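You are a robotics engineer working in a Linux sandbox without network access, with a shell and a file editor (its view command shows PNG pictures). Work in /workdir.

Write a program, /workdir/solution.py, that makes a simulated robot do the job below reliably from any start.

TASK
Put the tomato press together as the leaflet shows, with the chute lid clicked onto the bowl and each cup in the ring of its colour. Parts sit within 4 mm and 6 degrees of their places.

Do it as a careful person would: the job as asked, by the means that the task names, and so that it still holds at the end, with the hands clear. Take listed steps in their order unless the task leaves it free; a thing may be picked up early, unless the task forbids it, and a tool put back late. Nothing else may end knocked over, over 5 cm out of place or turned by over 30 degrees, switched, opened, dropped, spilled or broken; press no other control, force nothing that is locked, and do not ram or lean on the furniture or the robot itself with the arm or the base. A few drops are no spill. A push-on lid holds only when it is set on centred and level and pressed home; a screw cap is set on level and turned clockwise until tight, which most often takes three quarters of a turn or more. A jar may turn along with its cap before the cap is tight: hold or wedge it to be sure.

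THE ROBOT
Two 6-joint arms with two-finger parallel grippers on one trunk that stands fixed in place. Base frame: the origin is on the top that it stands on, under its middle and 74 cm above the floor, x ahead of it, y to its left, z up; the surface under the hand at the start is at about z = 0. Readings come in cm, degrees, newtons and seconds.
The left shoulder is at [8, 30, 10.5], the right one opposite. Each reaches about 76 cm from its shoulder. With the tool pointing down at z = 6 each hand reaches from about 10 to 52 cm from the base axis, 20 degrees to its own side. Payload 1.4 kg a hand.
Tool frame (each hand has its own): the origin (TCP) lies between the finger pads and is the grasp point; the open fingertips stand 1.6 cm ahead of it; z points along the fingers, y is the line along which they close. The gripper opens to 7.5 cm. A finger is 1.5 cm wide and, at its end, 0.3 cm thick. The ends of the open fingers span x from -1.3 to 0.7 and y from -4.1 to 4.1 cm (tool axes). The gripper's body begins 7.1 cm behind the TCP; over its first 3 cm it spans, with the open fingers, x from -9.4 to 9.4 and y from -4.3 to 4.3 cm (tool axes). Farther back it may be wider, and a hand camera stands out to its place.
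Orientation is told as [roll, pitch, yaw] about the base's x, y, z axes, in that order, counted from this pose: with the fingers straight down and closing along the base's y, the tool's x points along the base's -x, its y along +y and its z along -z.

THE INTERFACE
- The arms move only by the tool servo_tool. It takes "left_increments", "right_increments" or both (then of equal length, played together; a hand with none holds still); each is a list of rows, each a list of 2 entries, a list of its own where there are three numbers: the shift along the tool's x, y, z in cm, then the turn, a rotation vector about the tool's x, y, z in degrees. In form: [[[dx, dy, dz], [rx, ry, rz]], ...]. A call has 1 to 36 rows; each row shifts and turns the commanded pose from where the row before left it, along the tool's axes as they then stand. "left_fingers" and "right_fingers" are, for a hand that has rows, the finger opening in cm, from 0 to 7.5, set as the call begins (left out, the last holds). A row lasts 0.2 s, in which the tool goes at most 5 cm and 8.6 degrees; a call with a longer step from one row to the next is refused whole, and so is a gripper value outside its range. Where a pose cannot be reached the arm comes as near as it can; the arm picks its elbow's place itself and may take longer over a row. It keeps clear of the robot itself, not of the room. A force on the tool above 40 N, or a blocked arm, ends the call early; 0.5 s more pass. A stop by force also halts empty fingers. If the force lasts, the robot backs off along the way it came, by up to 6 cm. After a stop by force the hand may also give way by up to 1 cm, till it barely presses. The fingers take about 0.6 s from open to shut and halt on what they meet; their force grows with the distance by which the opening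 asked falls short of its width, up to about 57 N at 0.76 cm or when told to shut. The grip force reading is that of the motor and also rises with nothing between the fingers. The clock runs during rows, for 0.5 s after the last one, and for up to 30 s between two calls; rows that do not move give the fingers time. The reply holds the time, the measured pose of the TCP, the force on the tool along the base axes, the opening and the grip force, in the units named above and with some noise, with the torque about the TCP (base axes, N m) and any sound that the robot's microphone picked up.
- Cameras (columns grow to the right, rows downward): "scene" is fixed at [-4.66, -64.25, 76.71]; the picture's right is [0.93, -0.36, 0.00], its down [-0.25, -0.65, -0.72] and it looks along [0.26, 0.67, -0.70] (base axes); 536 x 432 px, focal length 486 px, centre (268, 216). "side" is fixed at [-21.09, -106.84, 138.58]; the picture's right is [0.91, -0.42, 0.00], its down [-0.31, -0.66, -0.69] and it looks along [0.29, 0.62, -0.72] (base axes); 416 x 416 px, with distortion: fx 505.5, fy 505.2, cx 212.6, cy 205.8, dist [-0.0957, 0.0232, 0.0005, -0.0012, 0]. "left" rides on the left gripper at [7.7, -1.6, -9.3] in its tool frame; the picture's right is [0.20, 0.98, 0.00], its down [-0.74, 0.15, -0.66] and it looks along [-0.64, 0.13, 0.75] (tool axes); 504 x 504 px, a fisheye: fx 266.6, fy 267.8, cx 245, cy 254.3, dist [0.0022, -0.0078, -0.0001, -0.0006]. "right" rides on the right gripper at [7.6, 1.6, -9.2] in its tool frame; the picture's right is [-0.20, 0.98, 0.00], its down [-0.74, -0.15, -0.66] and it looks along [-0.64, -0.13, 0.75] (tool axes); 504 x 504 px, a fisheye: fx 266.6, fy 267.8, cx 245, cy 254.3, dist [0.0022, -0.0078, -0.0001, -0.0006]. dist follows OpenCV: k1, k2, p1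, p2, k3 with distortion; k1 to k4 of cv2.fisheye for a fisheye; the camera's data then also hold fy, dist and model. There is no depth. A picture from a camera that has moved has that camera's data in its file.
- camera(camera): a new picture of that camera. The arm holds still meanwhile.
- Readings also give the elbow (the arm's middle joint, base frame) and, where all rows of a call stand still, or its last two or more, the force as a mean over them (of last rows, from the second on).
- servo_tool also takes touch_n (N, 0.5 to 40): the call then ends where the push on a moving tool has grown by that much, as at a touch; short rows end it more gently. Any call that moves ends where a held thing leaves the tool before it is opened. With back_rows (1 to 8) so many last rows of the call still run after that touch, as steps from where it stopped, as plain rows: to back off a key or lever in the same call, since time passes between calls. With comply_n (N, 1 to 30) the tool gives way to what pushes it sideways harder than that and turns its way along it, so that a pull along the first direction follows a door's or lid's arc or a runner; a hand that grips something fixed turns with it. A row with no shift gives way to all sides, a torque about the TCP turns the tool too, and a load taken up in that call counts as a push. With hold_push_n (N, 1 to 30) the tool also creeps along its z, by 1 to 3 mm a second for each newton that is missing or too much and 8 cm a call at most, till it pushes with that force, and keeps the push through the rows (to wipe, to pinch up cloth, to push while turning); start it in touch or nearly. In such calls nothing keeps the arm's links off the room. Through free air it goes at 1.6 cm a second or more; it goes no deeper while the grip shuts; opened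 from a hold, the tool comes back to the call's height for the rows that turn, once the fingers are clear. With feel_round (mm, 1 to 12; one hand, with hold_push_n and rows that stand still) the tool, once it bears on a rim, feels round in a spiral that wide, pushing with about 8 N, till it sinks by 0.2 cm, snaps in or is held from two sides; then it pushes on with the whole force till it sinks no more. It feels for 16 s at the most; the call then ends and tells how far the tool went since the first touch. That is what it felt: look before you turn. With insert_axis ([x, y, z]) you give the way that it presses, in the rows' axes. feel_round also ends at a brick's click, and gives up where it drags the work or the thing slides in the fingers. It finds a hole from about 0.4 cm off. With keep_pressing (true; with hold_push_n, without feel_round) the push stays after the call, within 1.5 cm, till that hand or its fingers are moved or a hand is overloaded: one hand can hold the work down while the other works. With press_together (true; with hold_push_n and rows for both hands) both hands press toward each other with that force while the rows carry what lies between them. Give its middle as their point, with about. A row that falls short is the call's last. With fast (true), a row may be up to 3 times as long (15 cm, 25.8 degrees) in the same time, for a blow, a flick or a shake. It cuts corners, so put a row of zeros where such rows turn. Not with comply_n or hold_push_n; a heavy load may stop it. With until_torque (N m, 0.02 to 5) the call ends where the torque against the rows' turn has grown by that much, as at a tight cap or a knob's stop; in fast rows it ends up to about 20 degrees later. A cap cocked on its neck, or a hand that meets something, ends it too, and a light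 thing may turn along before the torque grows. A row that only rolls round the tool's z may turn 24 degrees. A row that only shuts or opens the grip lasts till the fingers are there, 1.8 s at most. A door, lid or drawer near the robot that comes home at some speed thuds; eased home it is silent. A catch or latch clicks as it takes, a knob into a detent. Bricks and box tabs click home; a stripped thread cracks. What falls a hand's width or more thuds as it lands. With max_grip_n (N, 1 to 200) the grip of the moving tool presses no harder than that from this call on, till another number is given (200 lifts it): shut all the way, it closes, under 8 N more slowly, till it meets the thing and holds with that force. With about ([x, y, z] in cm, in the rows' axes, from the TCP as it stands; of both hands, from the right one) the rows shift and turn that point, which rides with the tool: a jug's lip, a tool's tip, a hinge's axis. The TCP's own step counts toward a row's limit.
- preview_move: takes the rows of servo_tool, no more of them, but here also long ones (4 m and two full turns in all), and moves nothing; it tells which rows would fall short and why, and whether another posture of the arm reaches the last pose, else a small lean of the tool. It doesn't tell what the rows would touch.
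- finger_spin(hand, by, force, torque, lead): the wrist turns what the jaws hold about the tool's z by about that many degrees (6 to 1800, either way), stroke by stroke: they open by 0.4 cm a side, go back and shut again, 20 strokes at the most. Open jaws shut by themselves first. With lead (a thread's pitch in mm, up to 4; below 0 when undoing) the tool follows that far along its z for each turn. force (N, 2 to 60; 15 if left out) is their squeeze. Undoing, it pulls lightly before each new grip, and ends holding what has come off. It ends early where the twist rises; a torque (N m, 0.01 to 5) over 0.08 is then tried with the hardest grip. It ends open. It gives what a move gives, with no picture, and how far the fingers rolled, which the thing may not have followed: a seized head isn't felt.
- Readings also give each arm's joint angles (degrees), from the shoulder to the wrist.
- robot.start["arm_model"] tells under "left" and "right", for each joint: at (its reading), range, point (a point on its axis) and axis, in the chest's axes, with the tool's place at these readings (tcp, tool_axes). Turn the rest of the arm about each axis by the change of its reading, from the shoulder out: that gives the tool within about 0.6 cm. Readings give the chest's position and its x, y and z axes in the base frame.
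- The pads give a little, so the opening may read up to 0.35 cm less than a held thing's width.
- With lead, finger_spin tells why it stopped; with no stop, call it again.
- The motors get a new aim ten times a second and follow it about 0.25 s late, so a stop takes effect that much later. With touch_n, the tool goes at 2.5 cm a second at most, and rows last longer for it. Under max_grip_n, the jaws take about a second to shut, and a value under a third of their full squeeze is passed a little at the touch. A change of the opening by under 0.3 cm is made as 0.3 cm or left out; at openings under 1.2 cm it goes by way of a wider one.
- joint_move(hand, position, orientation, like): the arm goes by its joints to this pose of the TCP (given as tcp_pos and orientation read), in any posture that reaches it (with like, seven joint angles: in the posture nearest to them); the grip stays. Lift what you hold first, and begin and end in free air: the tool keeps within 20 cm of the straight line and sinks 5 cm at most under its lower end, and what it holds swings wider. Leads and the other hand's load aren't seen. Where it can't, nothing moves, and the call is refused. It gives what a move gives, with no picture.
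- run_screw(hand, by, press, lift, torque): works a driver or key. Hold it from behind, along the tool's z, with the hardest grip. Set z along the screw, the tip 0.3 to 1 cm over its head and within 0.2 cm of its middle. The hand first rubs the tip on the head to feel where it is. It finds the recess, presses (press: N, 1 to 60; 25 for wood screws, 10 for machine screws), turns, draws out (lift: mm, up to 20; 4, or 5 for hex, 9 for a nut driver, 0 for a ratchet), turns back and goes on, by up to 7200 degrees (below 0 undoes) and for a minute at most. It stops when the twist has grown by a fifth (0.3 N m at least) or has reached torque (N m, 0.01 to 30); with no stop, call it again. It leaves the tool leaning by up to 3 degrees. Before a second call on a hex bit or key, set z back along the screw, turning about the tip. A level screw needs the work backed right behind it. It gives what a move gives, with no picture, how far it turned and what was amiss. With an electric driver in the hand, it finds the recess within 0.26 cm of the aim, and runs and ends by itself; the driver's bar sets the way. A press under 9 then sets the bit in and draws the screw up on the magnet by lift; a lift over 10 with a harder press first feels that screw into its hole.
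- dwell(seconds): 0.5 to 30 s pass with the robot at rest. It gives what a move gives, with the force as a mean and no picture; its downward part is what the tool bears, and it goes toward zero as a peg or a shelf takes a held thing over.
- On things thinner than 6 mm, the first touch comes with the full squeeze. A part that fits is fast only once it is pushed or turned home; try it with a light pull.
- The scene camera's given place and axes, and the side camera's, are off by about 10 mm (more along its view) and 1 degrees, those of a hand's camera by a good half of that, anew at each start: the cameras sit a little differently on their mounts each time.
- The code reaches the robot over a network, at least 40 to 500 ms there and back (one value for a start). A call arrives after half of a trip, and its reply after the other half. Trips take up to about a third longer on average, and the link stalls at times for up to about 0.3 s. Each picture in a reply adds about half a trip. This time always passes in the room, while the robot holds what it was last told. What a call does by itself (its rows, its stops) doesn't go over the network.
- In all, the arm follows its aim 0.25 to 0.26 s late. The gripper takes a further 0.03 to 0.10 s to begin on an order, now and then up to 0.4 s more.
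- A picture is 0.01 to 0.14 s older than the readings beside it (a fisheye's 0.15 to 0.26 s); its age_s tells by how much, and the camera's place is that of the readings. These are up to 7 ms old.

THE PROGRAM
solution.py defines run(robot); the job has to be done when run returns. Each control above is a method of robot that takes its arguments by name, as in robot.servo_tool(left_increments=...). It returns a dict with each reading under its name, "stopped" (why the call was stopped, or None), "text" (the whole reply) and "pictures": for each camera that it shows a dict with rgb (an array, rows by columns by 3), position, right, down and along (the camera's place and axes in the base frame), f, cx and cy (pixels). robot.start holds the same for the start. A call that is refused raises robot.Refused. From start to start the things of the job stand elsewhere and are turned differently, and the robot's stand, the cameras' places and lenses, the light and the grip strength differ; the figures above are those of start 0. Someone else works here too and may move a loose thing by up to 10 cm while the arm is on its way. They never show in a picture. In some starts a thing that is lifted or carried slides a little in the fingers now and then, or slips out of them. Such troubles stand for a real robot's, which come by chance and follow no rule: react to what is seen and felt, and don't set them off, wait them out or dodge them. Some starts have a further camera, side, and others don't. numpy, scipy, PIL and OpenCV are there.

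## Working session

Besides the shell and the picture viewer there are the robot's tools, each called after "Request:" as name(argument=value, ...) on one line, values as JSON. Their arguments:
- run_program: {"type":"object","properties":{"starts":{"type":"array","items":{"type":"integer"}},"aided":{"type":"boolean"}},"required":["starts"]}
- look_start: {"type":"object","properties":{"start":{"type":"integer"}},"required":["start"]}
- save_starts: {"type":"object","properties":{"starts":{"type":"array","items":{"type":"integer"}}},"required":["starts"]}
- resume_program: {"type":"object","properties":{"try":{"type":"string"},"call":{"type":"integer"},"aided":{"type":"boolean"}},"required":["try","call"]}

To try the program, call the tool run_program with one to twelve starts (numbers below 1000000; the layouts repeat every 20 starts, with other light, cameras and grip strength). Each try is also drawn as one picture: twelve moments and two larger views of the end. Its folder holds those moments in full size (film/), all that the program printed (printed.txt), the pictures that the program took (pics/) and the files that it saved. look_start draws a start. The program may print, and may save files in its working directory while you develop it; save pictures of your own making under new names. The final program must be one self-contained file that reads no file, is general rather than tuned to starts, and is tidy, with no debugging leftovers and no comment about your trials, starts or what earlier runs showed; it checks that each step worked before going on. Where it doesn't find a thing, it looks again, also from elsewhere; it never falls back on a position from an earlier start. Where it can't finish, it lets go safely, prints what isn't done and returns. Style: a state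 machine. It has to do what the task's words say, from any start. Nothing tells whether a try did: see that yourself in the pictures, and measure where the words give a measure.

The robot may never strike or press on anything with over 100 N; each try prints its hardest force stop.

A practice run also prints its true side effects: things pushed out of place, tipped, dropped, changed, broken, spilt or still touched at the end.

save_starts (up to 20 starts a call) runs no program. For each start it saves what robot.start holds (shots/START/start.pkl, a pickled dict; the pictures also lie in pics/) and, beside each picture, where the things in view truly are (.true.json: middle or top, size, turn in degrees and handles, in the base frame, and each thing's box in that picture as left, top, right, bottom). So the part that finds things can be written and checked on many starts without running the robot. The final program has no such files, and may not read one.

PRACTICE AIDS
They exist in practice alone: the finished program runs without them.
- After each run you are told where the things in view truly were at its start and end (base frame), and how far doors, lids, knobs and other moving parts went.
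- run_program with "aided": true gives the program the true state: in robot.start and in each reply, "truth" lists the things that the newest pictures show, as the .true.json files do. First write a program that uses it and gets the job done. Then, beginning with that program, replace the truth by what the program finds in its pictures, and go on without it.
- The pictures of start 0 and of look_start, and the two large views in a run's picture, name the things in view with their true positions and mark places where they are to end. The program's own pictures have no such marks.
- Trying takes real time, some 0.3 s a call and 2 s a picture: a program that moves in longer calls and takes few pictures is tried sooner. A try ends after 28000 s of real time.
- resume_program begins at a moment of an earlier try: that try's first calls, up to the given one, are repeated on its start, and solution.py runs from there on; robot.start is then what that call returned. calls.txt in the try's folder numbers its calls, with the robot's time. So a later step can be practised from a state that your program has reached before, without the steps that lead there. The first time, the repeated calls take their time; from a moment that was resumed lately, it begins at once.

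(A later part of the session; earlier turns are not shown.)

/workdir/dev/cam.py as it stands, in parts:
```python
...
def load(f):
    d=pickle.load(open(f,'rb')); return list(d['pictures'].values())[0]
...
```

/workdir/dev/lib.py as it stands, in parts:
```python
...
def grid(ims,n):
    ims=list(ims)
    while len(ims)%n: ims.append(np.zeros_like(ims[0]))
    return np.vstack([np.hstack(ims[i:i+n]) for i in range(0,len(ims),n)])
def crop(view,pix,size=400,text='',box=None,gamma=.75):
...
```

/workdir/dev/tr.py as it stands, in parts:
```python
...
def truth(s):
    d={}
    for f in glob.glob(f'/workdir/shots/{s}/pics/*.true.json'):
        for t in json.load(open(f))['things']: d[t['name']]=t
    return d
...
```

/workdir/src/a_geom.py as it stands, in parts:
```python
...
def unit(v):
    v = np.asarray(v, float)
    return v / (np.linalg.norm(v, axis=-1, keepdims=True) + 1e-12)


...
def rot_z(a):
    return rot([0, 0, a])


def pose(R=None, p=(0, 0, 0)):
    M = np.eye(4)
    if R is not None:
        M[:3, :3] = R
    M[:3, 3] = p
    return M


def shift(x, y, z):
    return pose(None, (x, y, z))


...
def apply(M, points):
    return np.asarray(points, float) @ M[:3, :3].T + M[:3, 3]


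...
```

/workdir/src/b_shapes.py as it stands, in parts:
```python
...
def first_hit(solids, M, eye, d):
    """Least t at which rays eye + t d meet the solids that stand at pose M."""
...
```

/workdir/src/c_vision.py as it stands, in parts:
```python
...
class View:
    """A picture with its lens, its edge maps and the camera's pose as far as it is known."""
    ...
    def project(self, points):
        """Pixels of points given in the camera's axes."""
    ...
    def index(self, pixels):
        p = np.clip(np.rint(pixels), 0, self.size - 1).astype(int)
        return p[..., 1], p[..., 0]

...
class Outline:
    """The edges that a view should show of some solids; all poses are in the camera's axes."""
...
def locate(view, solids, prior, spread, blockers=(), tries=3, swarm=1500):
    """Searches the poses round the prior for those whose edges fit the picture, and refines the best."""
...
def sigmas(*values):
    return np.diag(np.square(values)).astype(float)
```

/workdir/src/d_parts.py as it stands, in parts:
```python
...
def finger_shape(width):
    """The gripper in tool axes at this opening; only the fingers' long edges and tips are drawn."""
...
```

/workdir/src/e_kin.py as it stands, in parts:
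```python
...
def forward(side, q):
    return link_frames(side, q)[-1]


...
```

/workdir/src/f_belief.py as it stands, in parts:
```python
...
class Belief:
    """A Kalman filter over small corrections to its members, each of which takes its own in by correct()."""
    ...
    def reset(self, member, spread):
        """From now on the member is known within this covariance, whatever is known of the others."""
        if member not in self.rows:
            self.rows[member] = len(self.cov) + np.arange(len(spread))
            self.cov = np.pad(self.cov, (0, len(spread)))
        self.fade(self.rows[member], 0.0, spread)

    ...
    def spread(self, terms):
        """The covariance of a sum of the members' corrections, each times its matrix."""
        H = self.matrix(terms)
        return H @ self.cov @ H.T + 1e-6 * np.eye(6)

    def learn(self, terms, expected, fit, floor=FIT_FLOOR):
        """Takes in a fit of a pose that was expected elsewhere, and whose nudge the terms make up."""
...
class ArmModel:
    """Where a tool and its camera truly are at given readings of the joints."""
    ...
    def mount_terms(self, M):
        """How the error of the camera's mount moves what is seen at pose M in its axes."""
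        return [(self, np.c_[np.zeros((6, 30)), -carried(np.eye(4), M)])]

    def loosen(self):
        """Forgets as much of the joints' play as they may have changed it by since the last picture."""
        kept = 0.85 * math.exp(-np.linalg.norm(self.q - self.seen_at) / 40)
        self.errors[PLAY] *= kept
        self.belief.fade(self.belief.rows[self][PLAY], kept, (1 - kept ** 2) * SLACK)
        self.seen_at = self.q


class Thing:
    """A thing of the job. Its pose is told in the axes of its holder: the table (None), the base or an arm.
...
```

```bash
cd /workdir; cat src/e_kin.py src/f_belief.py; cat dev/lib.py dev/tr.py dev/x2.py dev/rob.py
```

```text
# ---------------------------------------------------------------- arm kinematics, for arrays of postures

SIDES = {"left": 1, "right": -1}
LOW = np.array([-110.0, -33, 26, -86, 12, -116])
HIGH = np.array([125.0, 100, 142, 87, 168, 116])
JOINT_AXES = (2, 1, 1, 1, 0, 2)
JOINT_ZEROS = np.array([0, 0, 90, 90, 90, 0])
UPPER_ARM, FOREARM, WRIST = 26.4, (24.5, 0, 6), 7.4
WRIST_TO_TOOL = pose(TOOL_DOWN, (-4.4, 0, -16.63))


def spin(axis, degrees):
    """Poses that turn about the x, y or z axis by these angles."""
    a = np.radians(degrees)
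    M = np.broadcast_to(np.eye(4), np.shape(a) + (4, 4)).copy()
    i, j = (axis + 1) % 3, (axis + 2) % 3
    M[..., i, i] = M[..., j, j] = np.cos(a)
    M[..., j, i], M[..., i, j] = np.sin(a), -np.sin(a)
    return M


def joint_signs(side):
    return np.array([-side, 1, 1, 1, side, side])


def link_frames(side, q):
    """The frame after each of the six joints, and last that of the tool."""
    links = ((6, 30 * side, 10.5), (2, 0, 0), (0, 0, UPPER_ARM), FOREARM, (0, 0, -WRIST), (0, 0, 0))
    angles, M, frames = (np.asarray(q, float) - JOINT_ZEROS) * joint_signs(side), np.eye(4), []
    for k, link in enumerate(links):
        M = M @ shift(*link) @ spin(JOINT_AXES[k], angles[..., k])
        frames.append(M)
    return frames + [M @ WRIST_TO_TOOL]


def forward(side, q):
    return link_frames(side, q)[-1]


def inverse(side, M):
    """Joint angles for these tool poses; the elbow is stretched out where they lie too far."""
    M = M @ inv(WRIST_TO_TOOL)
    x, y, z = np.moveaxis(M[..., :3, 3] - [6, 30 * side, 10.5], -1, 0)
    swing = np.arctan2(y, x)
    R = spin(2, -np.degrees(swing)) @ M
    pitch, roll = np.arctan2(R[..., 0, 2], R[..., 2, 2]), np.arctan2(R[..., 1, 0], R[..., 1, 1])
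    lean = np.arcsin(np.clip(-R[..., 1, 2], -1, 1))
    r, z = np.hypot(x, y) - 2 + WRIST * np.sin(pitch), z + WRIST * np.cos(pitch)
    length, crook = math.hypot(FOREARM[0], FOREARM[2]), math.atan2(FOREARM[2], FOREARM[0])
    bend = np.arccos(np.clip((r * r + z * z - UPPER_ARM ** 2 - length ** 2) / (2 * UPPER_ARM * length), -1, 1))
    shoulder = np.arctan2(r, z) - np.arctan2(length * np.sin(bend), UPPER_ARM + length * np.cos(bend))
    elbow = bend + crook - np.pi / 2
    angles = np.stack([swing, shoulder, elbow, pitch - shoulder - elbow, lean, roll], -1)
    return np.degrees(angles) * joint_signs(side) + JOINT_ZEROS


def leeway(q):
    """Degrees to the nearest joint limit."""
    return np.minimum(q - LOW, HIGH - q).min(-1)


def jacobian(side, q):
    """The tool's nudge for a degree of each joint, and how the hand's weight pulls on each."""
    *frames, tool = link_frames(side, q)
    signs, weight_at = joint_signs(side), apply(tool, (-4.4, 0, -11))
    J = np.array([carried(F, tool)[:, 3 + k] for F, k in zip(frames, JOINT_AXES)]).T * signs
    pull = np.array([np.cross(weight_at - F[:3, 3], -UP) @ F[:3, k] for F, k in zip(frames, JOINT_AXES)])
    return J, pull * signs


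def gripper_balls(side, width):
    """Balls (x, y, z, radius) in tool axes that stand for the fingers, the gripper's body and its camera."""
    levels = np.array([[(x, width / 2 + y, z) for x in (xs[0], np.mean(xs), xs[1]) for y in ys] for xs, ys, z in FINGER])
    finger = np.concatenate([np.linspace(levels[0], levels[1], 4)[:-1], np.linspace(levels[1], levels[2], 4),
                             [levels[2] + [0, 0.2, -1.5]]]).reshape(-1, 3)
    fingers = np.c_[np.r_[finger, finger * [1, -1, 1]], np.zeros(2 * len(finger))]
    body = [(x, y, -8.2, 1.7) for x in (-7.7, -4.4, -1.2) for y in (-3, 0, 3)]
    motor = [(-4.4, 0, z, 3.5) for z in (-11.5, -15)]
    camera = [(7.7, -1.6 * side, -9.6, 2.3), (5, -side, -11, 1.6), (2, -side / 2, -12, 1.6)]
    return np.r_[fingers, body, motor, camera]


LINK_BALLS = {1: [(0, 0, z, 4.2) for z in (0, 7, 14, 21, 26.4)],
              2: [(x, 0, 6, 4.2) for x in (5, 11.5, 18, 24.5)],
              4: [(0, 0, 0, 4.4), (0, 0, 4, 4.4)]}
# ---------------------------------------------------------------- what is known of the arms and the things

FIT_FLOOR = sigmas(0.03, 0.03, 0.03, 0.15, 0.15, 0.15)
SLACK = sigmas(0.09, 0.09, 0.1, 0.25, 0.3, 0.25)
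JOINTS, SAG, ROOT, FLANGE, PLAY, MOUNT = (slice(a, a + 6) for a in range(0, 36, 6))
ARM_SPREAD = np.r_[[1.0, 1.0, 1.2, 2.0, 2.0, 1.5], [1e-4, 0.02, 0.03, 0.08, 0.1, 1e-4], [0.6, 0.6, 0.3, 0.5, 0.5, 0.3],
                   [0.25, 0.25, 0.25, 0.8, 0.8, 0.8], np.sqrt(np.diag(SLACK)), [0.5, 0.5, 0.6, 0.5, 0.5, 0.5]]


class Belief:
    """A Kalman filter over small corrections to its members, each of which takes its own in by correct()."""

    def __init__(self):
        self.cov, self.rows = np.zeros((0, 0)), {}

    def reset(self, member, spread):
        """From now on the member is known within this covariance, whatever is known of the others."""
        if member not in self.rows:
            self.rows[member] = len(self.cov) + np.arange(len(spread))
            self.cov = np.pad(self.cov, (0, len(spread)))
        self.fade(self.rows[member], 0.0, spread)

    def fade(self, rows, kept, added):
        self.cov[rows] *= kept
        self.cov[:, rows] *= kept
        self.cov[np.ix_(rows, rows)] += added

    def matrix(self, terms):
        H = np.zeros((6, len(self.cov)))
        for member, part in terms:
            H[:, self.rows[member]] += part
        return H

    def spread(self, terms):
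        """The covariance of a sum of the members' corrections, each times its matrix."""
        H = self.matrix(terms)
        return H @ self.cov @ H.T + 1e-6 * np.eye(6)

    def learn(self, terms, expected, fit, floor=FIT_FLOOR):
        """Takes in a fit of a pose that was expected elsewhere, and whose nudge the terms make up."""
        H = self.matrix(terms)
        shared = self.cov @ H.T
        gain = shared @ np.linalg.inv(np.eye(6) + fit.info @ (H @ shared + floor))
        correction = gain @ (fit.info @ gap(expected, fit.pose) + fit.pull)
        self.cov -= gain @ fit.info @ shared.T
        self.cov = (self.cov + self.cov.T) / 2
        for member, rows in self.rows.items():
            member.correct(correction[rows])


class ArmModel:
    """Where a tool and its camera truly are at given readings of the joints."""

    def __init__(self, name, belief):
        self.name, self.side, self.belief = name, SIDES[name], belief
        self.errors = np.zeros(len(ARM_SPREAD))
        belief.reset(self, sigmas(*ARM_SPREAD))
        s = self.side
        along = unit([-0.643, 0.1335 * s, 0.7542])
        right = unit(np.cross([-0.7385, 0.153 * s, -0.6565], along))
        self.drawn_mount = pose(np.array([right, np.cross(along, right), along]).T, (7.72, -1.58 * s, -9.3))
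        self.root = shift(6, 30 * s, 0)
        self.q, self.width, self.seen_at = np.zeros(6), 7.5, np.zeros(6)

    def correct(self, change):
        self.errors += change

    def true_tool(self, q):
        e = self.errors
        tool = forward(self.side, q + e[JOINTS] + e[SAG] * jacobian(self.side, q)[1])
        return nudge(nudge(self.root, e[ROOT]) @ inv(self.root) @ tool, e[FLANGE] + e[PLAY])

    def posture_for(self, tool):
        """The readings at which the tool truly has this pose."""
        q = inverse(self.side, tool)
        for _ in range(3):
            q = inverse(self.side, forward(self.side, q) @ inv(self.true_tool(q)) @ tool)
        return q

    @property
    def world(self):
        return self.true_tool(self.q)

    @property
    def mount(self):
        return nudge(self.drawn_mount, self.errors[MOUNT])

    @property
    def camera(self):
        return self.world @ self.mount

    def terms(self, M):
        """How the errors of the model move a pose M that rides with the tool."""
        (J, pull), tool = jacobian(self.side, self.q), self.world
        moves = np.c_[J, J * pull, carried(self.root, tool), np.eye(6), np.eye(6), np.zeros((6, 6))]
        return [(self, carried(tool, M) @ moves)]

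    def mount_terms(self, M):
        """How the error of the camera's mount moves what is seen at pose M in its axes."""
        return [(self, np.c_[np.zeros((6, 30)), -carried(np.eye(4), M)])]

    def loosen(self):
        """Forgets as much of the joints' play as they may have changed it by since the last picture."""
        kept = 0.85 * math.exp(-np.linalg.norm(self.q - self.seen_at) / 40)
        self.errors[PLAY] *= kept
        self.belief.fade(self.belief.rows[self][PLAY], kept, (1 - kept ** 2) * SLACK)
        self.seen_at = self.q


class Thing:
    """A thing of the job. Its pose is told in the axes of its holder: the table (None), the base or an arm.

    order is the number of turns about its axis that leave it looking the same, or 0 if it is round."""

    def __init__(self, name, solids, colour, order=0):
        self.name, self.solids, self.colour, self.order = name, solids, colour, order
        self.pose, self.holder = None, None
        self.points, self.normals = skin_of(solids, 1.2)
        self.radius = np.hypot(*self.points[:, :2].T).max()
        self.height = max(apply(s.frame, s.middle * [1, 1, 2])[2] for s in solids)

    def correct(self, change):
        if self.pose is not None:
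            self.pose = nudge(self.pose, change)

    @property
    def world(self):
        return self.pose if self.holder is None else self.holder.world @ self.pose

    def terms(self, M):
        """How the errors of this thing and of its holder move a pose M that rides with it."""
        return [(self, carried(self.world, M))] + ([] if self.holder is None else self.holder.terms(M))
import sys,glob,pickle,time,json,os
sys.path.insert(0,'/workdir/dev')
for _f in sorted(glob.glob('/workdir/src/*.py')): exec(compile(open(_f).read(),_f,'exec'))
from tr import truth,start
np.set_printoptions(precision=2,suppress=True,linewidth=170)
def grid(ims,n):
    ims=list(ims)
    while len(ims)%n: ims.append(np.zeros_like(ims[0]))
    return np.vstack([np.hstack(ims[i:i+n]) for i in range(0,len(ims),n)])
def crop(view,pix,size=400,text='',box=None,gamma=.75):
    P=np.concatenate([p for p in pix if len(p)]) if box is None else np.array(box)
    c=(P.min(0)+P.max(0))/2; r=max((P.max(0)-P.min(0)).max()/2+12,25); s=size/2/r
    A=np.array([[s,0,size/2-s*c[0]],[0,s,size/2-s*c[1]]])
    im=cv2.warpAffine((255*(view.rgb[:,:,::-1]/255.)**gamma).astype(np.uint8),A,(size,size),flags=cv2.INTER_CUBIC)
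    for p,col in zip(pix,[(255,0,255),(0,255,255),(255,255,0),(0,255,0)]*9):
        for u in p: cv2.circle(im,tuple(np.rint((A@[*u,1])*8).astype(int)),7,col,-1,cv2.LINE_AA,3)
    cv2.putText(im,text,(3,14),0,.45,(0,0,0),3); cv2.putText(im,text,(3,14),0,.45,(0,255,255),1)
    return im
import json,glob,pickle
def truth(s):
    d={}
    for f in glob.glob(f'/workdir/shots/{s}/pics/*.true.json'):
        for t in json.load(open(f))['things']: d[t['name']]=t
    return d
def start(s): return pickle.load(open(f'/workdir/shots/{s}/start.pkl','rb'))
if __name__=='__main__':
    for s in range(20):
        d=truth(s); st=start(s)
        print('==',s,list(st['pictures']),st['left_tcp_pos'],st['right_tcp_pos'],st['pictures']['scene']['position'],st['pictures']['scene']['rgb'].shape,st['pictures']['left']['rgb'].shape,st['pictures']['left']['f'], st['chest position'])
        for k in sorted(d):
            t=d[k]; print('  ',k,t['centre'],t['size'],t['yaw'],t['tilt'],t['foot_top_z'],{a:b for a,b in t.items() if a not in('name','centre','size','yaw','tilt','foot_top_z','box')})
import sys; sys.path.insert(0,'/workdir/dev')
from rob import *
def run(robot):
    b=Bot(robot)
    def both(Q):
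        P={h:jpath(h,b.cmd[h],fk(h,Q[h]),n=max(2,int(max(np.abs(ik(g,b.cmd[g])[0]-Q[g]).max() for g in SIDE)/4)+1)) for h in SIDE}
        rows={h:[] for h in SIDE}
        for h in SIDE:
            for M in P[h]: rows[h]+=b.rows(b.cmd[h],M,99,99); b.cmd[h]=M
            rows[h]+=[[[0,0,0],[0,0,0]]]
        for i in range(0,len(rows['left']),36):
            b.last=robot.servo_tool(**{h+'_increments':rows[h][i:i+36] for h in SIDE}); odd(b.last)
    Q={}
    for h in SIDE:
        M=b.cmd[h].copy(); M[2,3]+=7; q=ik(h,b.cmd[h])[0]; M[:3,:3]=Rz(-SIDE[h]*q[0])@Ry(-15)@Rz(SIDE[h]*q[0])@M[:3,:3]; Q[h]=ik(h,M)[0]
    both(Q)
    S=lambda a:np.array([a,-27,100,85,90,0.])
    both({h:S(Q[h][0]) for h in SIDE})
    for a,c in ((-40,70),(15,15),(70,-40)):
        both({'left':S(a),'right':S(c)})
        for h in SIDE: shot(b,h,'sur'); print(h,ik(h,b.pose(h))[0]-ik(h,b.cmd[h])[0])
import sys; sys.path.insert(0,'/workdir/dev')
from kin import *
import pickle
class Bot:
    def __init__(s,robot):
        s.r=robot; s.last=robot.start; s.cmd={h:s.pose(h) for h in SIDE}; s.n=0
    def pose(s,h,r=None):
        r=r or s.last
        return T(rpy2R(r[h+'_orientation']),r[h+'_tcp_pos'])
    def rows(s,A,B,step=3.,rot=6.):
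        n=max(1,int(np.ceil(max(np.linalg.norm(B[:3,3]-A[:3,3])/step,np.linalg.norm(logR(A[:3,:3].T@B[:3,:3]))/rot))))
        w=logR(A[:3,:3].T@B[:3,:3]); out=[]; R=A[:3,:3]
        for i in range(n):
            out.append([(R.T@(B[:3,3]-A[:3,3])/n).tolist(),(w/n).tolist()]); R=R@rv(w/n)
        return out
    def move(s,h,B,step=3.,rot=6.,still=2,fingers=None,**k):
        rows=s.rows(s.cmd[h],B,step,rot)+[[[0,0,0],[0,0,0]]]*still
        if fingers is not None: k[h+'_fingers']=fingers
        for i in range(0,len(rows),36):
            s.last=s.r.servo_tool(**{h+'_increments':rows[i:i+36]},**k)
            if s.last['stopped']: print('STOP',s.last['stopped']); break
        s.cmd[h]=B.copy() if not s.last['stopped'] else s.pose(h)
        P=s.pose(h)
        print(h,'t',s.last['t'],'goal',B[:3,3],R2rpy(B[:3,:3]),'err',P[:3,3]-B[:3,3],logR(P[:3,:3]@B[:3,:3].T),'F',s.last[h+'_force'],'q',s.last[h+'_joint angles'],list(s.last['pictures']))
        return s.last
    def snap(s,c,tag=''):
        r=s.r.camera(camera=c)
        d=dict(r); s.n+=1
        pickle.dump(d,open(f'snap{s.n:03d}_{c}{tag}.pkl','wb'))
        return r
CAM={'left':T(np.array([[.2,.98,0],[-.74,.15,-.66],[-.64,.13,.75]]).T,[7.7,-1.6,-9.3]),'right':T(np.array([[-.2,.98,0],[-.74,-.15,-.66],[-.64,-.13,.75]]).T,[7.6,1.6,-9.2])}
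from tr import truth
def cyls(tr):
    out=[]
    for k,t in tr.items():
        if 'tray' in k or 'leaflet' in k: continue
        c=t['centre']
        if 'base' in k: out+=[(c[0]+3,c[1],8,15),(c[0]+9,c[1],3,15),(c[0],c[1],14,2)]
        else: out.append((c[0],c[1],max(t['size'][:2])/2,t['foot_top_z'][1]))
    return np.array(out)
def spheres(h,M):
    s=SIDE[h]
    S=np.array([[-.3,4,.6,1],[-.3,-4,.6,1],[-1,4.8,-2,1.6],[-1,-4.8,-2,1.6],[-2.5,5.5,-5,2.5],[-2.5,-5.5,-5,2.5],[-4.4,0,-9,5],[-4.4,0,-14,4],[7.7,-1.6*s,-9.8,2.2],[3,-s,-11,1.5]])
    return np.hstack([S[:,:3]@M[:3,:3].T+M[:3,3],S[:,3:]])
def clear(h,M,C):
    S=spheres(h,M)
    dr=np.hypot(S[:,None,0]-C[:,0],S[:,None,1]-C[:,1])-C[:,2]; dz=S[:,None,2]-C[:,3]
    d=np.where((dr>0)&(dz>0),np.hypot(dr,dz),np.maximum(dr,dz))-S[:,3:]
    leaf=np.where(S[:,2]<30,(50+S[:,2]*.5-S[:,0])*.89-S[:,3],9)
    return min(d.min(),(S[:,2]-S[:,3]-1.2).min(),leaf.min())
def view(h,X,dist,elev,C,az=None,n=1200,rng=np.random.default_rng(0)):
    X=np.asarray(X,float); best=None
    a0=np.degrees(np.arctan2(X[1]-30*SIDE[h],X[0]-6))
    for i in range(n):
        a=(a0+rng.uniform(-70,70)) if az is None else az+rng.uniform(-25,25)
        e=elev+rng.normal()*8; d=dist*np.exp(abs(rng.normal())*.25); off=rng.uniform(8,35)
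        v=Rz(a)@Ry(e-90)@[0,0,-1]
        R=Rz(a)@Ry(-(90-e+off-41))@Rz(rng.normal()*10)@R0
        M=T(R,X-d*v-R@CAM[h][:3,3])
        cost=abs(e-elev)/8+(d/dist-1)*6+abs(off-22)/15+(0 if az is None else abs(a-az)/25)
        if best is not None and cost>best[0]: continue
        if ik(h,M)[1]>5 and ik(h,M)[0][1]>-30 and ik(h,M)[0][2]<136 and clear(h,M,C)>2: best=(cost,M,e,d,a)
    return best
def jpath(h,A,B,n=None):
    qa,qb=ik(h,A)[0],ik(h,B)[0]
    n=n or max(2,int(np.abs(qa-qb).max()/3.5)+1)
    return [fk(h,qa+(qb-qa)*t) for t in np.linspace(0,1,n+1)[1:]]
def up(h,M):
    q=ik(h,M)[0]; return fk(h,[q[0],0,70,55,90,0])
def go(b,h,B,C,fingers=None):
    A=b.cmd[h]
    for way in ([B],[up(h,A),B],[up(h,B),B],[up(h,A),up(h,B),B]):
        P=[];a=A
        for w in way: P+=jpath(h,a,w); a=w
        if min(clear(h,M,C) for M in P)>1.2: break
    else: print('unsafe',min(clear(h,M,C) for M in P))
    rows=[];a=A
    for M in P: rows+=b.rows(a,M,4.5,8); a=M
    k={} if fingers is None else {h+'_fingers':fingers}
    rows+=[[[0,0,0],[0,0,0]]]*2
    for i in range(0,len(rows),36):
        b.last=b.r.servo_tool(**{h+'_increments':rows[i:i+36]},**k)
        odd(b.last)
    b.cmd[h]=B
    if np.abs(np.delete(b.last[h+'_joint angles'],2)-ik(h,B)[0]).max()>2.5:
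        print('resync'); jm(b,h,B)
def odd(r):
    for l in r['text'].split('\n'):
        if not l.startswith(('left_','right_','t:','chest','head','left joints allow','right joints allow')): print('  ##',l)
def jm(b,h,B):
    try:
        b.last=b.r.joint_move(hand=h,position=B[:3,3].tolist(),orientation=R2rpy(B[:3,:3]).tolist(),like=np.insert(ik(h,B)[0],2,0).tolist()); odd(b.last); b.cmd[h]=B
    except b.r.Refused as e: print('refused',e)
def shot(b,h,tag):
    r=b.r.camera(camera=h); b.n+=1
    d=dict(b.last); d.update(r); d['cmd']=b.cmd[h]; d['hand']=h
    pickle.dump(d,open(f'snap{b.n:03d}_{tag}.pkl','wb'))
```

View /workdir/start0/pics/000_scene.png

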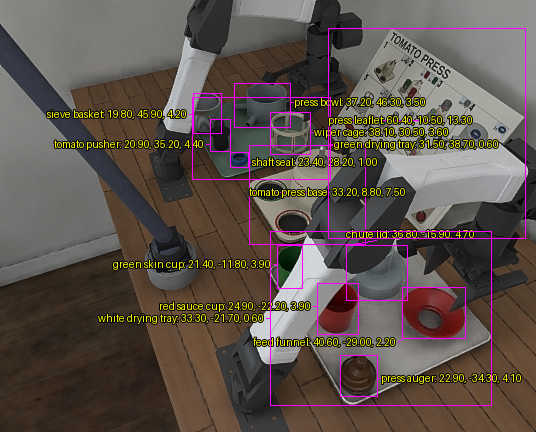

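```bash
cd /workdir; ls runs; ls runs/006_start0 runs/006_start0/pics; cat runs/006_start0/printed.txt | head -40; python - <<'E'
import sys; sys.path.insert(0,'dev')
from lib import *
import pickle
ims=[]
for s in (0,10):
  for i in range(1,7):
    d=pickle.load(open(f'runs/006_start{s}/snap00{i}_sur.pkl','rb'))
    ims.append(cv2.resize(d['pictures'][d['hand']]['rgb'][:,:,::-1],(400,400),interpolation=cv2.INTER_AREA))
cv2.imwrite('out/a.png',grid(ims,4))
print({k:v for k,v in d.items() if k not in('pictures','text')})
print({k:v for k,v in d['pictures'][d['hand']].items() if k!='rgb'})
E
```

```text
002_start12
003_start12
004_start3
005_start3
006_start0
006_start10
006_start12
006_start13
006_start14
006_start16
006_start17
006_start18
006_start19
006_start2
006_start6
006_start8
runs/006_start0:
calls.txt
film
film.png
pics
printed.txt
snap001_sur.pkl
snap002_sur.pkl
snap003_sur.pkl
snap004_sur.pkl
snap005_sur.pkl
snap006_sur.pkl
solution.py

runs/006_start0/pics:
000_left.json
000_left.png
000_right.json
000_right.png
000_scene.json
000_scene.png
000_side.json
000_side.png
005_left.json
005_left.png
006_right.json
006_right.png
008_left.json
008_left.png
009_right.json
009_right.png
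012_left.json
012_left.png
013_right.json
013_right.png
left [ 0.31 -0.11 -0.14 -0.34  0.47  0.65]
right [-0.15 -0.02 -0.29 -0.29 -0.37 -0.42]
left [ 0.03 -0.13  0.3  -0.37 -0.38 -0.43]
right [ 0.81  0.1  -0.01 -0.09  0.63  0.57]
left [ 0.1  -0.76  0.55 -0.09 -0.2   0.  ]
right [ 0.47 -0.38  0.21  0.18  0.64  0.35]
{'stopped': None, 't': 20.6, 'left_tcp_pos': [11.67, 14.33, 23.17], 'left_orientation': [-0.2, -23.0, -70.2], 'left_force': [1.5, 0.8, 1.9], 'left_ft_torque': [-0.03, 0.0, -0.06], 'left_gripper_width': 7.51, 'left_grasp_force': 0.0, 'left_joint angles': [69.9, -27.6, 0.0, 100.1, 84.6, 89.7, -0.3], 'left_elbow': [2.51, 39.61, 33.89], 'right_tcp_pos': [18.57, -40.82, 22.79], 'right_orientation': [-0.4, -22.1, -39.9], 'right_force': [2.0, 1.3, 3.1], 'right_ft_torque': [0.01, 0.08, -0.05], 'right_gripper_width': 7.51, 'right_grasp_force': 0.1, 'right_joint angles': [-40.4, -27.4, 0.0, 100.7, 84.5, 90.2, -0.4], 'right_elbow': [-1.72, -23.42, 33.89], "left joints allow a turn about the tool's z of": [110.0, -110.0], "right joints allow a turn about the tool's z of": [120.0, -130.0], 'chest position': [-0.02, -0.01, 10.51], 'chest axes': [[1.0, 0.0, 0.0], [0.0, 1.0, 0.0], [0.0, 0.0, 1.0]], 'taken': '', 'cmd': array([[ -0.71,   0.64,   0.29,  18.73],
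       [  0.6 ,   0.77,  -0.24, -40.68],
       [ -0.37,  -0.  ,  -0.93,  23.  ],
       [  0.  ,   0.  ,   0.  ,   1.  ]]), 'hand': 'right'}
{'position': array([ 11.49, -32.69,  28.51]), 'right': array([0.78, 0.63, 0.07]), 'down': array([ 0.24, -0.39,  0.89]), 'along': array([ 0.58, -0.67, -0.46]), 'f': 266.6, 'cx': 245.0, 'cy': 254.3, 'fy': 267.8, 'dist': array([ 0.  , -0.01, -0.  , -0.  ]), 'model': 'fisheye', 'age_s': 0.204}
```

View /workdir/out/a.png

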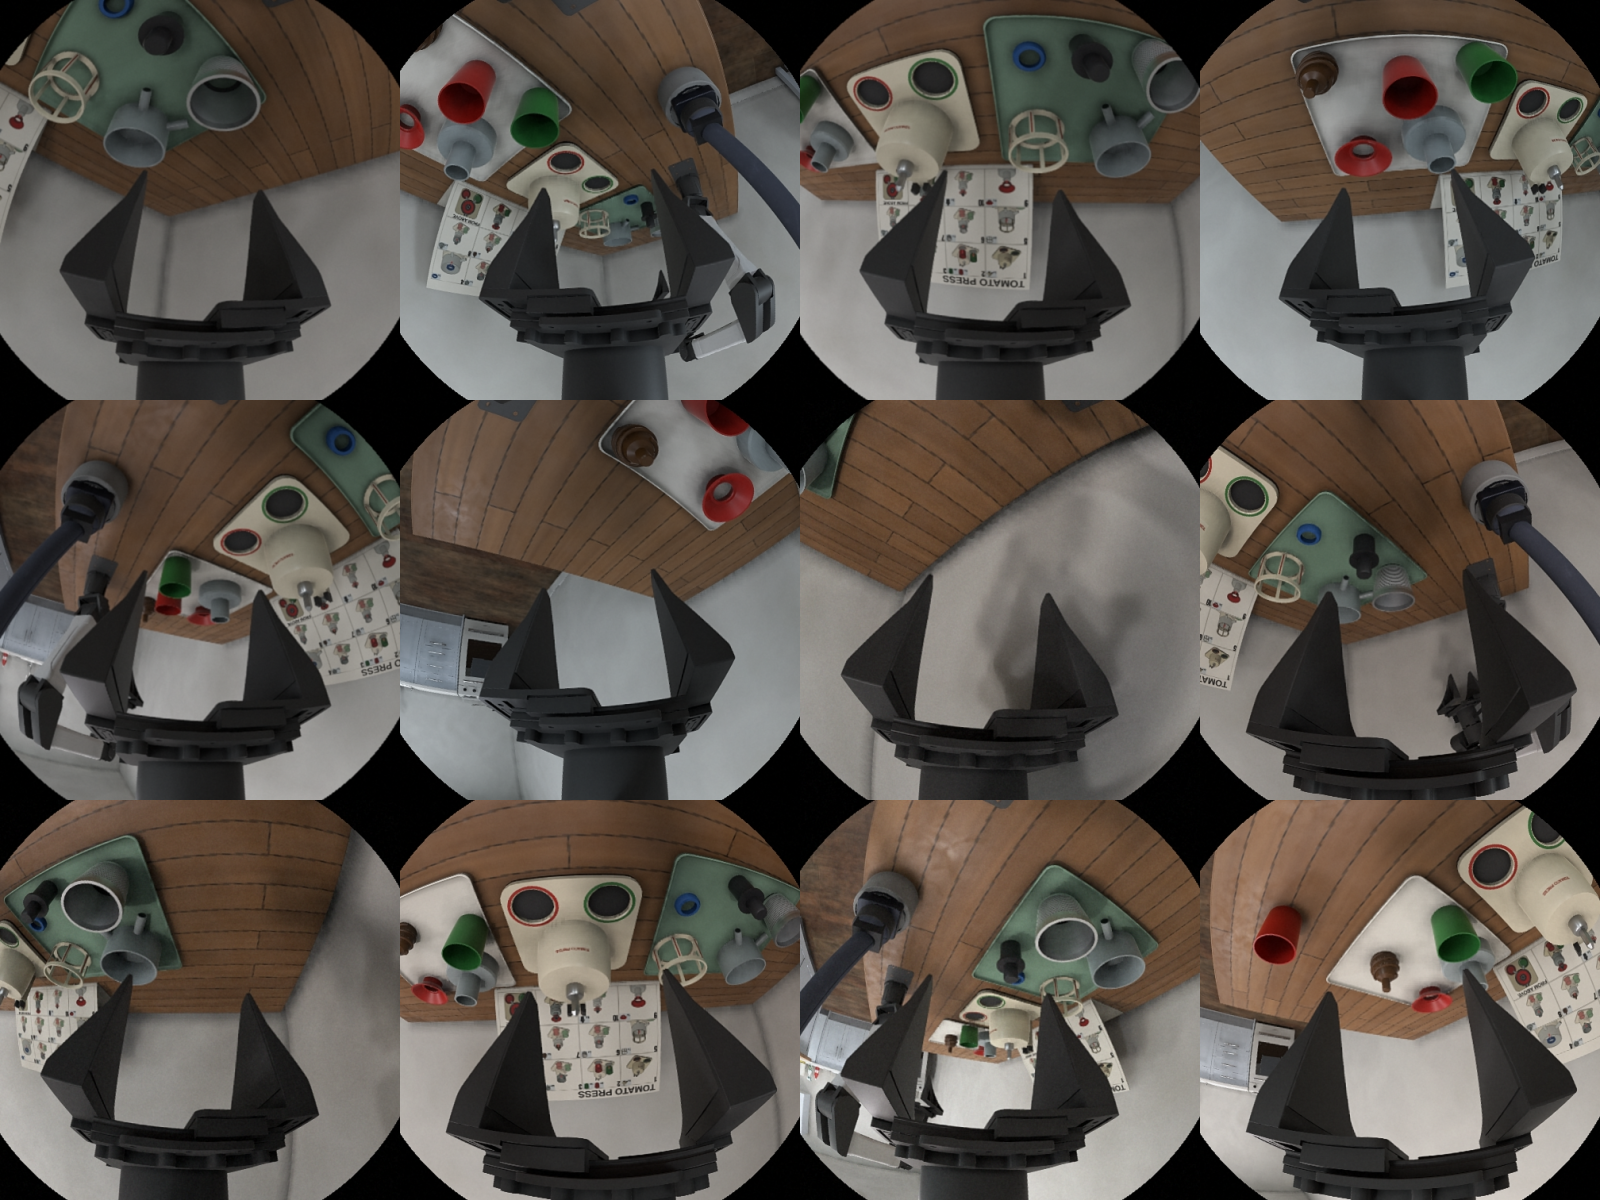

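```bash
cd /workdir; python - <<'E'
import sys; sys.path.insert(0,'dev')
from lib import *
for s in (0,2,6,8,10,12,13,14,16,17,18,19):
  for i in (3,4):
    d=pickle.load(open(f'runs/006_start{s}/snap00{i}_sur.pkl','rb')); h=d['hand']
    v=View(d['pictures'][h]); q=np.delete(d[h+'_joint angles'],2)
    M=inv(forward(SIDES[h],q))@v.pose
    a=ArmModel(h,Belief())
    print(s,h,gap(a.drawn_mount,M),v.lens['f'],v.lens['cx'],v.lens['cy'],v.size)
for s in range(20):
  t=truth(s); print(s,[(k.split()[-1],round(t[k]['yaw'])) for k in ('press bowl','wiper cage','press auger','tomato press base','white drying tray','green drying tray') if k in t])
E
```

```text
0 left [ 0.02 -0.03  0.06  0.09  0.03 -0.03] 266.6 245.0 254.3 [504 504]
0 right [-0.03  0.02  0.19  0.04  0.05 -0.02] 266.6 245.0 254.3 [504 504]
2 left [-0.11 -0.06 -0.04 -0.12 -0.12 -0.07] 266.6 245.0 254.3 [504 504]
2 right [ 0.01 -0.02 -0.09 -0.09 -0.01 -0.07] 266.6 245.0 254.3 [504 504]
6 left [-0.11 -0.07 -0.05  0.08  0.19 -0.09] 266.6 245.0 254.3 [504 504]
6 right [ 0.01 -0.01 -0.08 -0.01  0.07 -0.11] 266.6 245.0 254.3 [504 504]
8 left [ 0.06 -0.04 -0.03 -0.08 -0.07 -0.06] 266.6 245.0 254.3 [504 504]
8 right [-0.01  0.04 -0.02 -0.12  0.04 -0.1 ] 266.6 245.0 254.3 [504 504]
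10 left [ 0.05 -0.01 -0.01  0.05 -0.09 -0.03] 266.6 245.0 254.3 [504 504]
10 right [-0.06  0.02 -0.02  0.02 -0.42  0.22] 266.6 245.0 254.3 [504 504]
12 left [ 0.02 -0.01 -0.05 -0.07  0.04 -0.07] 266.6 245.0 254.3 [504 504]
12 right [ 0.01  0.04 -0.01 -0.04 -0.01 -0.05] 266.6 245.0 254.3 [504 504]
13 left [-0.02 -0.09 -0.11 -0.13  0.01  0.05] 266.6 245.0 254.3 [504 504]
13 right [ 0.09  0.01 -0.02 -0.1   0.01  0.12] 266.6 245.0 254.3 [504 504]
14 left [-0.08 -0.07 -0.09  0.05 -0.09  0.05] 266.6 245.0 254.3 [504 504]
14 right [ 0.03 -0.03 -0.09  0.06  0.04 -0.  ] 266.6 245.0 254.3 [504 504]
16 left [-0.09 -0.07 -0.07 -0.04 -0.02  0.01] 266.6 245.0 254.3 [504 504]
16 right [ 0.05 -0.02 -0.1   0.08 -0.05  0.01] 266.6 245.0 254.3 [504 504]
17 left [-0.09 -0.07 -0.04  0.07  0.02  0.04] 266.6 245.0 254.3 [504 504]
17 right [ 0.04 -0.04 -0.1   0.13 -0.02 -0.11] 266.6 245.0 254.3 [504 504]
18 left [-0.04 -0.02  0.06 -0.02 -0.07  0.01] 266.6 245.0 254.3 [504 504]
18 right [-0.04 -0.01 -0.06 -0.07  0.04  0.07] 266.6 245.0 254.3 [504 504]
19 left [-0.07 -0.05 -0.    0.06 -0.04  0.01] 266.6 245.0 254.3 [504 504]
19 right [ 0.05 -0.02 -0.1   0.1  -0.11  0.02] 266.6 245.0 254.3 [504 504]
0 [('bowl', -86), ('cage', 17), ('auger', -12), ('base', -86), ('tray', -86), ('tray', -86)]
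1 [('bowl', -83), ('cage', -164), ('auger', 160), ('base', -86), ('tray', -86), ('tray', -83)]
2 [('bowl', -86), ('cage', -86), ('auger', 72), ('base', -86), ('tray', -92), ('tray', -86)]
3 [('bowl', -88), ('cage', -84), ('auger', 180), ('base', -86), ('tray', -84), ('tray', -88)]
4 [('bowl', -86), ('cage', -86), ('auger', -86), ('base', -88), ('tray', -86), ('tray', -86)]
5 [('bowl', -86), ('cage', -86), ('auger', 120), ('base', -86), ('tray', -84), ('tray', -86)]
6 [('bowl', -86), ('cage', -86), ('auger', 139), ('base', -88), ('tray', -86), ('tray', -86)]
7 [('bowl', -86), ('cage', -86), ('auger', -171), ('base', -86), ('tray', -85), ('tray', -86)]
8 [('bowl', -92), ('cage', -92), ('auger', -142), ('base', -86), ('tray', -86), ('tray', -92)]
9 [('bowl', -85), ('cage', -85), ('auger', -58), ('base', -86), ('tray', -90), ('tray', -85)]
10 [('bowl', -84), ('cage', 30), ('auger', 136), ('base', -86), ('tray', -86), ('tray', -84)]
11 [('bowl', -88), ('cage', -88), ('auger', 31), ('base', -88), ('tray', -88), ('tray', -88)]
12 [('bowl', -86), ('cage', -23), ('auger', -82), ('base', -87), ('tray', -82), ('tray', -86)]
13 [('bowl', -87), ('cage', -123), ('auger', -171), ('base', -87), ('tray', -81), ('tray', -87)]
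14 [('bowl', -89), ('cage', -89), ('auger', 38), ('base', -87), ('tray', -76), ('tray', -89)]
15 [('bowl', -86), ('cage', 173), ('auger', 75), ('base', -86), ('tray', -82), ('tray', -86)]
16 [('bowl', -131), ('cage', -86), ('auger', -10), ('base', -86), ('tray', -85), ('tray', -86)]
17 [('bowl', -84), ('cage', -86), ('auger', -87), ('base', -89), ('tray', -86), ('tray', -86)]
18 [('bowl', -8), ('cage', 101), ('auger', -107), ('base', -87), ('tray', -85), ('tray', -88)]
19 [('bowl', -86), ('cage', -86), ('auger', -110), ('base', -86), ('tray', -83), ('tray', -86)]
```

```bash
cd /workdir; cat > dev/sv.py <<'E'
# truth-initialised tracking on the survey snaps: colour statistics, scores
from lib import *
NAMES={'base':'tomato press base','green cup':'green skin cup','red cup':'red sauce cup','bowl':'press bowl','seal':'shaft seal','cage':'wiper cage','sieve':'sieve basket','auger':'press auger','lid':'chute lid','funnel':'feed funnel','pusher':'tomato pusher','white tray':'white drying tray','green tray':'green drying tray','leaflet':'press leaflet'}
def tpose(n,t):
    M=pose(rot_z(t['yaw']),[*t['centre'][:2],t['foot_top_z'][0]])
    return M@shift(0,{'base':3.0,'bowl':.45}.get(n,0),0)
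SV=(0,2,6,8,10,12,13,14,16,17,18,19)
def snaps(s): return [pickle.load(open(f'/workdir/runs/006_start{s}/snap00{i}_sur.pkl','rb')) for i in (3,4,5,2,1,6)]
E
cat > dev/t10.py <<'E'
from sv import *
SH={n:globals()[n.split()[-1]+'_shape']() for n in NAMES}
out=[];ims=[]
for s in SV:
    B=Belief(); arms={h:ArmModel(h,B) for h in SIDES}; T={}
    tr=truth(s)
    for n in NAMES:
        if NAMES[n] not in tr: continue
        t=T[n]=Thing(n,SH[n],None); t.pose=tpose(n,tr[NAMES[n]]); B.reset(t,sigmas(.1,.1,.05,.1,.1,1))
    for d in snaps(s):
        h=d['hand']; a=arms[h]; a.q=np.delete(d[h+'_joint angles'],2); a.loosen(); v=View(d['pictures'][h])
        M=inv(a.mount); terms=a.mount_terms(M); t0=time.time()
        f=locate(v,finger_shape(7.5),M,B.spread(terms),tries=5); B.learn(terms,M,f)
        if d is not None: print(s,h,'finger',round(f.score,2),round(f.count),a.errors[MOUNT],round(time.time()-t0,2)) if abs(a.q[0]-15)<2 else 0
        for n,t in T.items():
            O=t.world; C=inv(a.camera); M=C@O
            terms=t.terms(O)+[(m,-J) for m,J in a.terms(O)]+a.mount_terms(M)
            bl=[(finger_shape(7.5),inv(a.mount))]+[(u.solids,C@u.world) for u in T.values() if u is not t]
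            t0=time.time(); f=locate(v,t.solids,M,B.spread(terms),bl); dt=time.time()-t0
            if f.count<15: continue
            o=Outline(v,t.solids,f.pose,bl)
            if f.score>.4 and 'tray' not in n and n!='leaflet': B.learn(terms,M,f)
            P=apply(f.pose,t.points); N=t.normals@f.pose[:3,:3].T
            ok=((unit(-P)*N).sum(1)>.3)&(v.usable[v.index(v.project(P))]>0)&(P[:,2]>1)
            for sol,at in bl+[(t.solids,f.pose)]: ok[ok]=first_hit(sol,at,np.zeros(3),(P+.05*N)[ok])>1
            col=v.smooth[v.index(v.project(P[ok]))]
            out.append(dict(s=s,h=h,n=n,score=f.score,count=f.count,frac=len(o.ids)/o.whole,col=col,dt=dt,dist=np.linalg.norm(M[:3,3]),g=gap(M,f.pose),white=np.median(v.smooth[430:480,200:290].reshape(-1,3),0)))
            if ('tray' in n or n=='leaflet') and s in(0,10) and abs(a.q[0]-15)<2: ims.append(crop(v,[o.pixels],500,f'{n} {f.score:.2f}'))
    print(s,{h:arms[h].errors[JOINTS] for h in arms})
pickle.dump(out,open('/workdir/dev/col.pkl','wb')); cv2.imwrite('/workdir/out/a.png',grid(ims[:9],3))
E
cd dev; time python t10.py
```

```text
0 left finger 0.86 118 [-0.58 -0.21 -0.43 -0.03 -0.28  0.06] 0.59
0 right finger 0.86 115 [-0.16  0.08 -1.27  0.23 -0.21  0.31] 0.26
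0 {'left': array([-0.19, -0.04,  0.08, -0.58,  1.24,  1.06]), 'right': array([-0.1 , -0.03,  0.1 ,  0.6 , -0.95,  1.32])}
2 left finger 0.87 124 [ 0.55 -0.28  0.62  0.43 -0.33 -0.1 ] 0.27
2 right finger 0.83 123 [ 0.71 -0.23  0.92 -0.35  0.38  0.48] 0.25
2 {'left': array([-0.3 , -0.2 ,  0.07,  0.36, -0.36,  1.49]), 'right': array([-0.31,  0.12, -1.28, -2.59, -2.27,  4.25])}
6 left finger 0.84 115 [-0.01  0.48 -0.81 -0.1  -0.2   0.15] 0.25
6 right finger 0.85 116 [ 0.27  0.13 -0.57 -0.52  0.17 -0.53] 0.25
6 {'left': array([ 0.03,  0.01, -0.37, -2.05,  1.18,  0.52]), 'right': array([ 0.73, -0.24, -0.48, -0.12,  1.36, -1.51])}
8 left finger 0.82 116 [ 0.23  0.28 -0.22  0.15 -0.38 -0.07] 0.26
8 right finger 0.83 126 [-0.07 -0.49  1.6  -0.    0.1   0.36] 0.26
8 {'left': array([ 0.17, -0.16, -0.09, -0.94, -1.47,  0.13]), 'right': array([ 0.27, -0.18, -0.8 , -0.97, -0.68,  0.33])}
10 left finger 0.9 121 [ 0.35 -0.36 -0.18  0.35 -0.38  0.32] 0.26
10 right finger 0.86 126 [-0.27 -0.37  1.71  0.16  0.8  -0.23] 0.29
10 {'left': array([-0.1 , -0.07,  0.4 ,  0.76,  0.99, -0.05]), 'right': array([ 0.25, -0.2 ,  0.01,  0.54, -0.43,  0.02])}
12 left finger 0.83 116 [ 0.18  0.1  -0.55  0.36  0.35 -0.09] 0.24
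12 right finger 0.83 119 [0.29 0.36 0.92 0.54 0.13 0.21] 0.26
12 {'left': array([ 0.15, -0.08,  0.2 ,  0.28, -0.06, -0.35]), 'right': array([ 0.31,  0.27,  0.22,  2.47,  0.96, -0.93])}
13 left finger 0.83 115 [-0.11  0.38 -0.46  0.26 -0.66 -0.23] 0.25
13 right finger 0.85 118 [-0.1   0.19 -0.11  0.04 -0.2   0.65] 0.25
13 {'left': array([ 0.16,  0.01, -0.16, -0.47, -0.11, -0.39]), 'right': array([ 0.37,  0.05,  0.22,  1.77,  1.59, -1.02])}
14 left finger 0.84 119 [ 0.1   0.26  0.44  0.13 -0.2  -0.61] 0.25
14 right finger 0.85 116 [-0.01  0.15 -0.49  0.17  0.61  0.46] 0.25
14 {'left': array([ 0.64,  0.09,  0.11,  0.12,  0.64, -3.2 ]), 'right': array([-0.95,  0.04,  0.07, -0.02,  0.07,  4.63])}
16 left finger 0.85 121 [-0.18  0.22  0.94  0.08 -0.84  0.05] 0.26
16 right finger 0.86 121 [-0.41 -0.46 -0.21  0.03  0.25 -0.18] 0.25
16 {'left': array([-0.66, -0.29,  0.92,  3.13, -1.99,  1.36]), 'right': array([ 0.66, -0.17, -0.42, -1.8 ,  0.49, -2.45])}
17 left finger 0.87 121 [ 0.53 -0.25  0.35 -0.24 -0.03  0.56] 0.25
17 right finger 0.84 126 [-0.09 -0.37  1.21 -0.11 -0.11  0.71] 0.25
17 {'left': array([ 0.2 ,  0.05,  0.08, -0.29,  1.4 , -0.72]), 'right': array([ 0.19,  0.27, -0.43, -1.51,  0.52,  0.23])}
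18 left finger 0.87 118 [-0.14  0.09 -0.09  0.29 -0.36 -0.05] 0.26
18 right finger 0.87 115 [ 0.63  0.21 -0.85  0.32  0.68 -0.15] 0.25
18 {'left': array([ 0.31,  0.1 , -0.  , -1.11, -0.14, -1.17]), 'right': array([ 0.6 ,  0.05, -0.07,  0.88,  1.29, -1.12])}
19 left finger 0.86 123 [ 0.19 -0.32  0.55  0.4  -0.41  0.08] 0.26
19 right finger 0.87 118 [-0.09 -0.15 -0.5   0.23  0.43  0.69] 0.25
19 {'left': array([ 0.7 , -0.1 , -0.51, -2.65,  2.44, -2.88]), 'right': array([0.11, 0.02, 0.38, 2.39, 1.61, 0.17])}
real	2m13.423s
user	3m52.241s
sys	0m0.875s
```

```bash
cd /workdir/dev; sed -i 's/\[0.5, 0.5, 0.6, 0.5, 0.5, 0.5\]\]/[0.4, 0.4, 0.9, 0.5, 0.5, 0.5]]/' ../src/f_belief.py; cat > t11.py <<'E'
from sv import *
out=pickle.load(open('col.pkl','rb'))
def feat(c):
    l=np.log(c+8); return np.c_[l.mean(1),l[:,0]-l[:,1],(l[:,0]+l[:,1])/2-l[:,2]]
for n in NAMES:
    R=[r for r in out if r['n']==n and r['frac']>.25 and r['dist']<50 and len(r['col'])>8]
    sc=np.array([r['score'] for r in R])
    G=[r for r in R if r['score']>.4 or 'tray' in n or n=='leaflet']
    med=np.array([np.median(feat(r['col']),0) for r in G]); w=feat(np.array([r['white'] for r in G]))
    sd=np.array([1.48*np.median(abs(feat(r['col'])-np.median(feat(r['col']),0)),0) for r in G])
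    print(f'{n:11s}',len(R),'score',np.percentile(sc,[0,10,50]),'cnt',np.percentile([r['count'] for r in R],[0,50]).round(),'dt',np.mean([r['dt'] for r in R]).round(2),'med',med.mean(0),med.std(0),'rel',(med-w).std(0),'in',sd.mean(0))
w=feat(np.array([r['white'] for r in out])); print(w.mean(0),w.std(0))
E
python t11.py
```

```text
base        28 score [0.66 0.7  0.78] cnt [147. 224.] dt 0.24 med [4.63 0.05 0.18] [0.12 0.04 0.06] rel [0.08 0.01 0.01] in [0.61 0.02 0.05]
green cup   35 score [0.69 0.75 0.81] cnt [57. 72.] dt 0.09 med [ 3.9  -0.55  0.32] [0.13 0.07 0.07] rel [0.13 0.05 0.02] in [0.34 0.25 0.06]
red cup     23 score [0.68 0.71 0.81] cnt [32. 89.] dt 0.09 med [3.76 1.15 0.71] [0.32 0.11 0.1 ] rel [0.29 0.1  0.08] in [0.51 0.45 0.23]
bowl        24 score [0.65 0.69 0.73] cnt [ 97. 119.] dt 0.12 med [ 4.4  -0.05  0.02] [0.11 0.04 0.06] rel [0.11 0.01 0.01] in [0.25 0.02 0.02]
seal        29 score [0.62 0.73 0.79] cnt [15. 50.] dt 0.07 med [ 4.1  -0.46 -0.63] [0.13 0.05 0.07] rel [0.12 0.04 0.05] in [0.2  0.07 0.09]
cage        26 score [0.67 0.68 0.7 ] cnt [ 95. 212.] dt 0.13 med [4.82 0.04 0.19] [0.12 0.03 0.06] rel [0.09 0.01 0.02] in [0.21 0.03 0.02]
sieve       20 score [0.64 0.71 0.8 ] cnt [ 55. 129.] dt 0.11 med [ 4.2  -0.03  0.05] [0.17 0.03 0.05] rel [0.15 0.02 0.01] in [0.31 0.04 0.03]
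auger       21 score [0.57 0.62 0.67] cnt [30. 88.] dt 0.09 med [3.83 0.31 0.49] [0.14 0.04 0.08] rel [0.17 0.03 0.05] in [0.28 0.06 0.12]
lid         21 score [0.6  0.64 0.7 ] cnt [ 59. 104.] dt 0.11 med [ 4.72 -0.05  0.  ] [0.09 0.03 0.05] rel [0.11 0.02 0.02] in [0.17 0.01 0.02]
funnel      27 score [0.57 0.6  0.69] cnt [ 42. 106.] dt 0.1 med [4.11 0.93 0.59] [0.11 0.07 0.08] rel [0.15 0.06 0.04] in [0.25 0.25 0.15]
pusher      28 score [0.64 0.68 0.77] cnt [41. 69.] dt 0.07 med [3.53 0.01 0.05] [0.14 0.04 0.06] rel [0.14 0.01 0.02] in [0.22 0.04 0.03]
white tray  29 score [0.46 0.56 0.64] cnt [108. 198.] dt 0.13 med [4.98 0.04 0.1 ] [0.12 0.03 0.05] rel [0.15 0.02 0.02] in [0.18 0.01 0.01]
green tray  32 score [0.47 0.51 0.59] cnt [109. 193.] dt 0.13 med [ 4.42 -0.17  0.09] [0.11 0.04 0.06] rel [0.14 0.01 0.01] in [0.19 0.01 0.01]Traceback (most recent call last):
  File "/workdir/dev/t11.py", line 9, in <module>
    med=np.array([np.median(feat(r['col']),0) for r in G]); w=feat(np.array([r['white'] for r in G]))
                                                              ~~~~^^^^^^^^^^^^^^^^^^^^^^^^^^^^^^^^^^^
  File "/workdir/dev/t11.py", line 4, in feat
    l=np.log(c+8); return np.c_[l.mean(1),l[:,0]-l[:,1],(l[:,0]+l[:,1])/2-l[:,2]]
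                                ~~~~~~^^^
    rcount = _count_reduce_items(arr, axis, keepdims=keepdims, where=where)
    items *= arr.shape[mu.normalize_axis_index(ax, arr.ndim)]
                       ~~~~~~~~~~~~~~~~~~~~~~~^^^^^^^^^^^^^^
numpy.exceptions.AxisError: axis 1 is out of bounds for array of dimension 1
```

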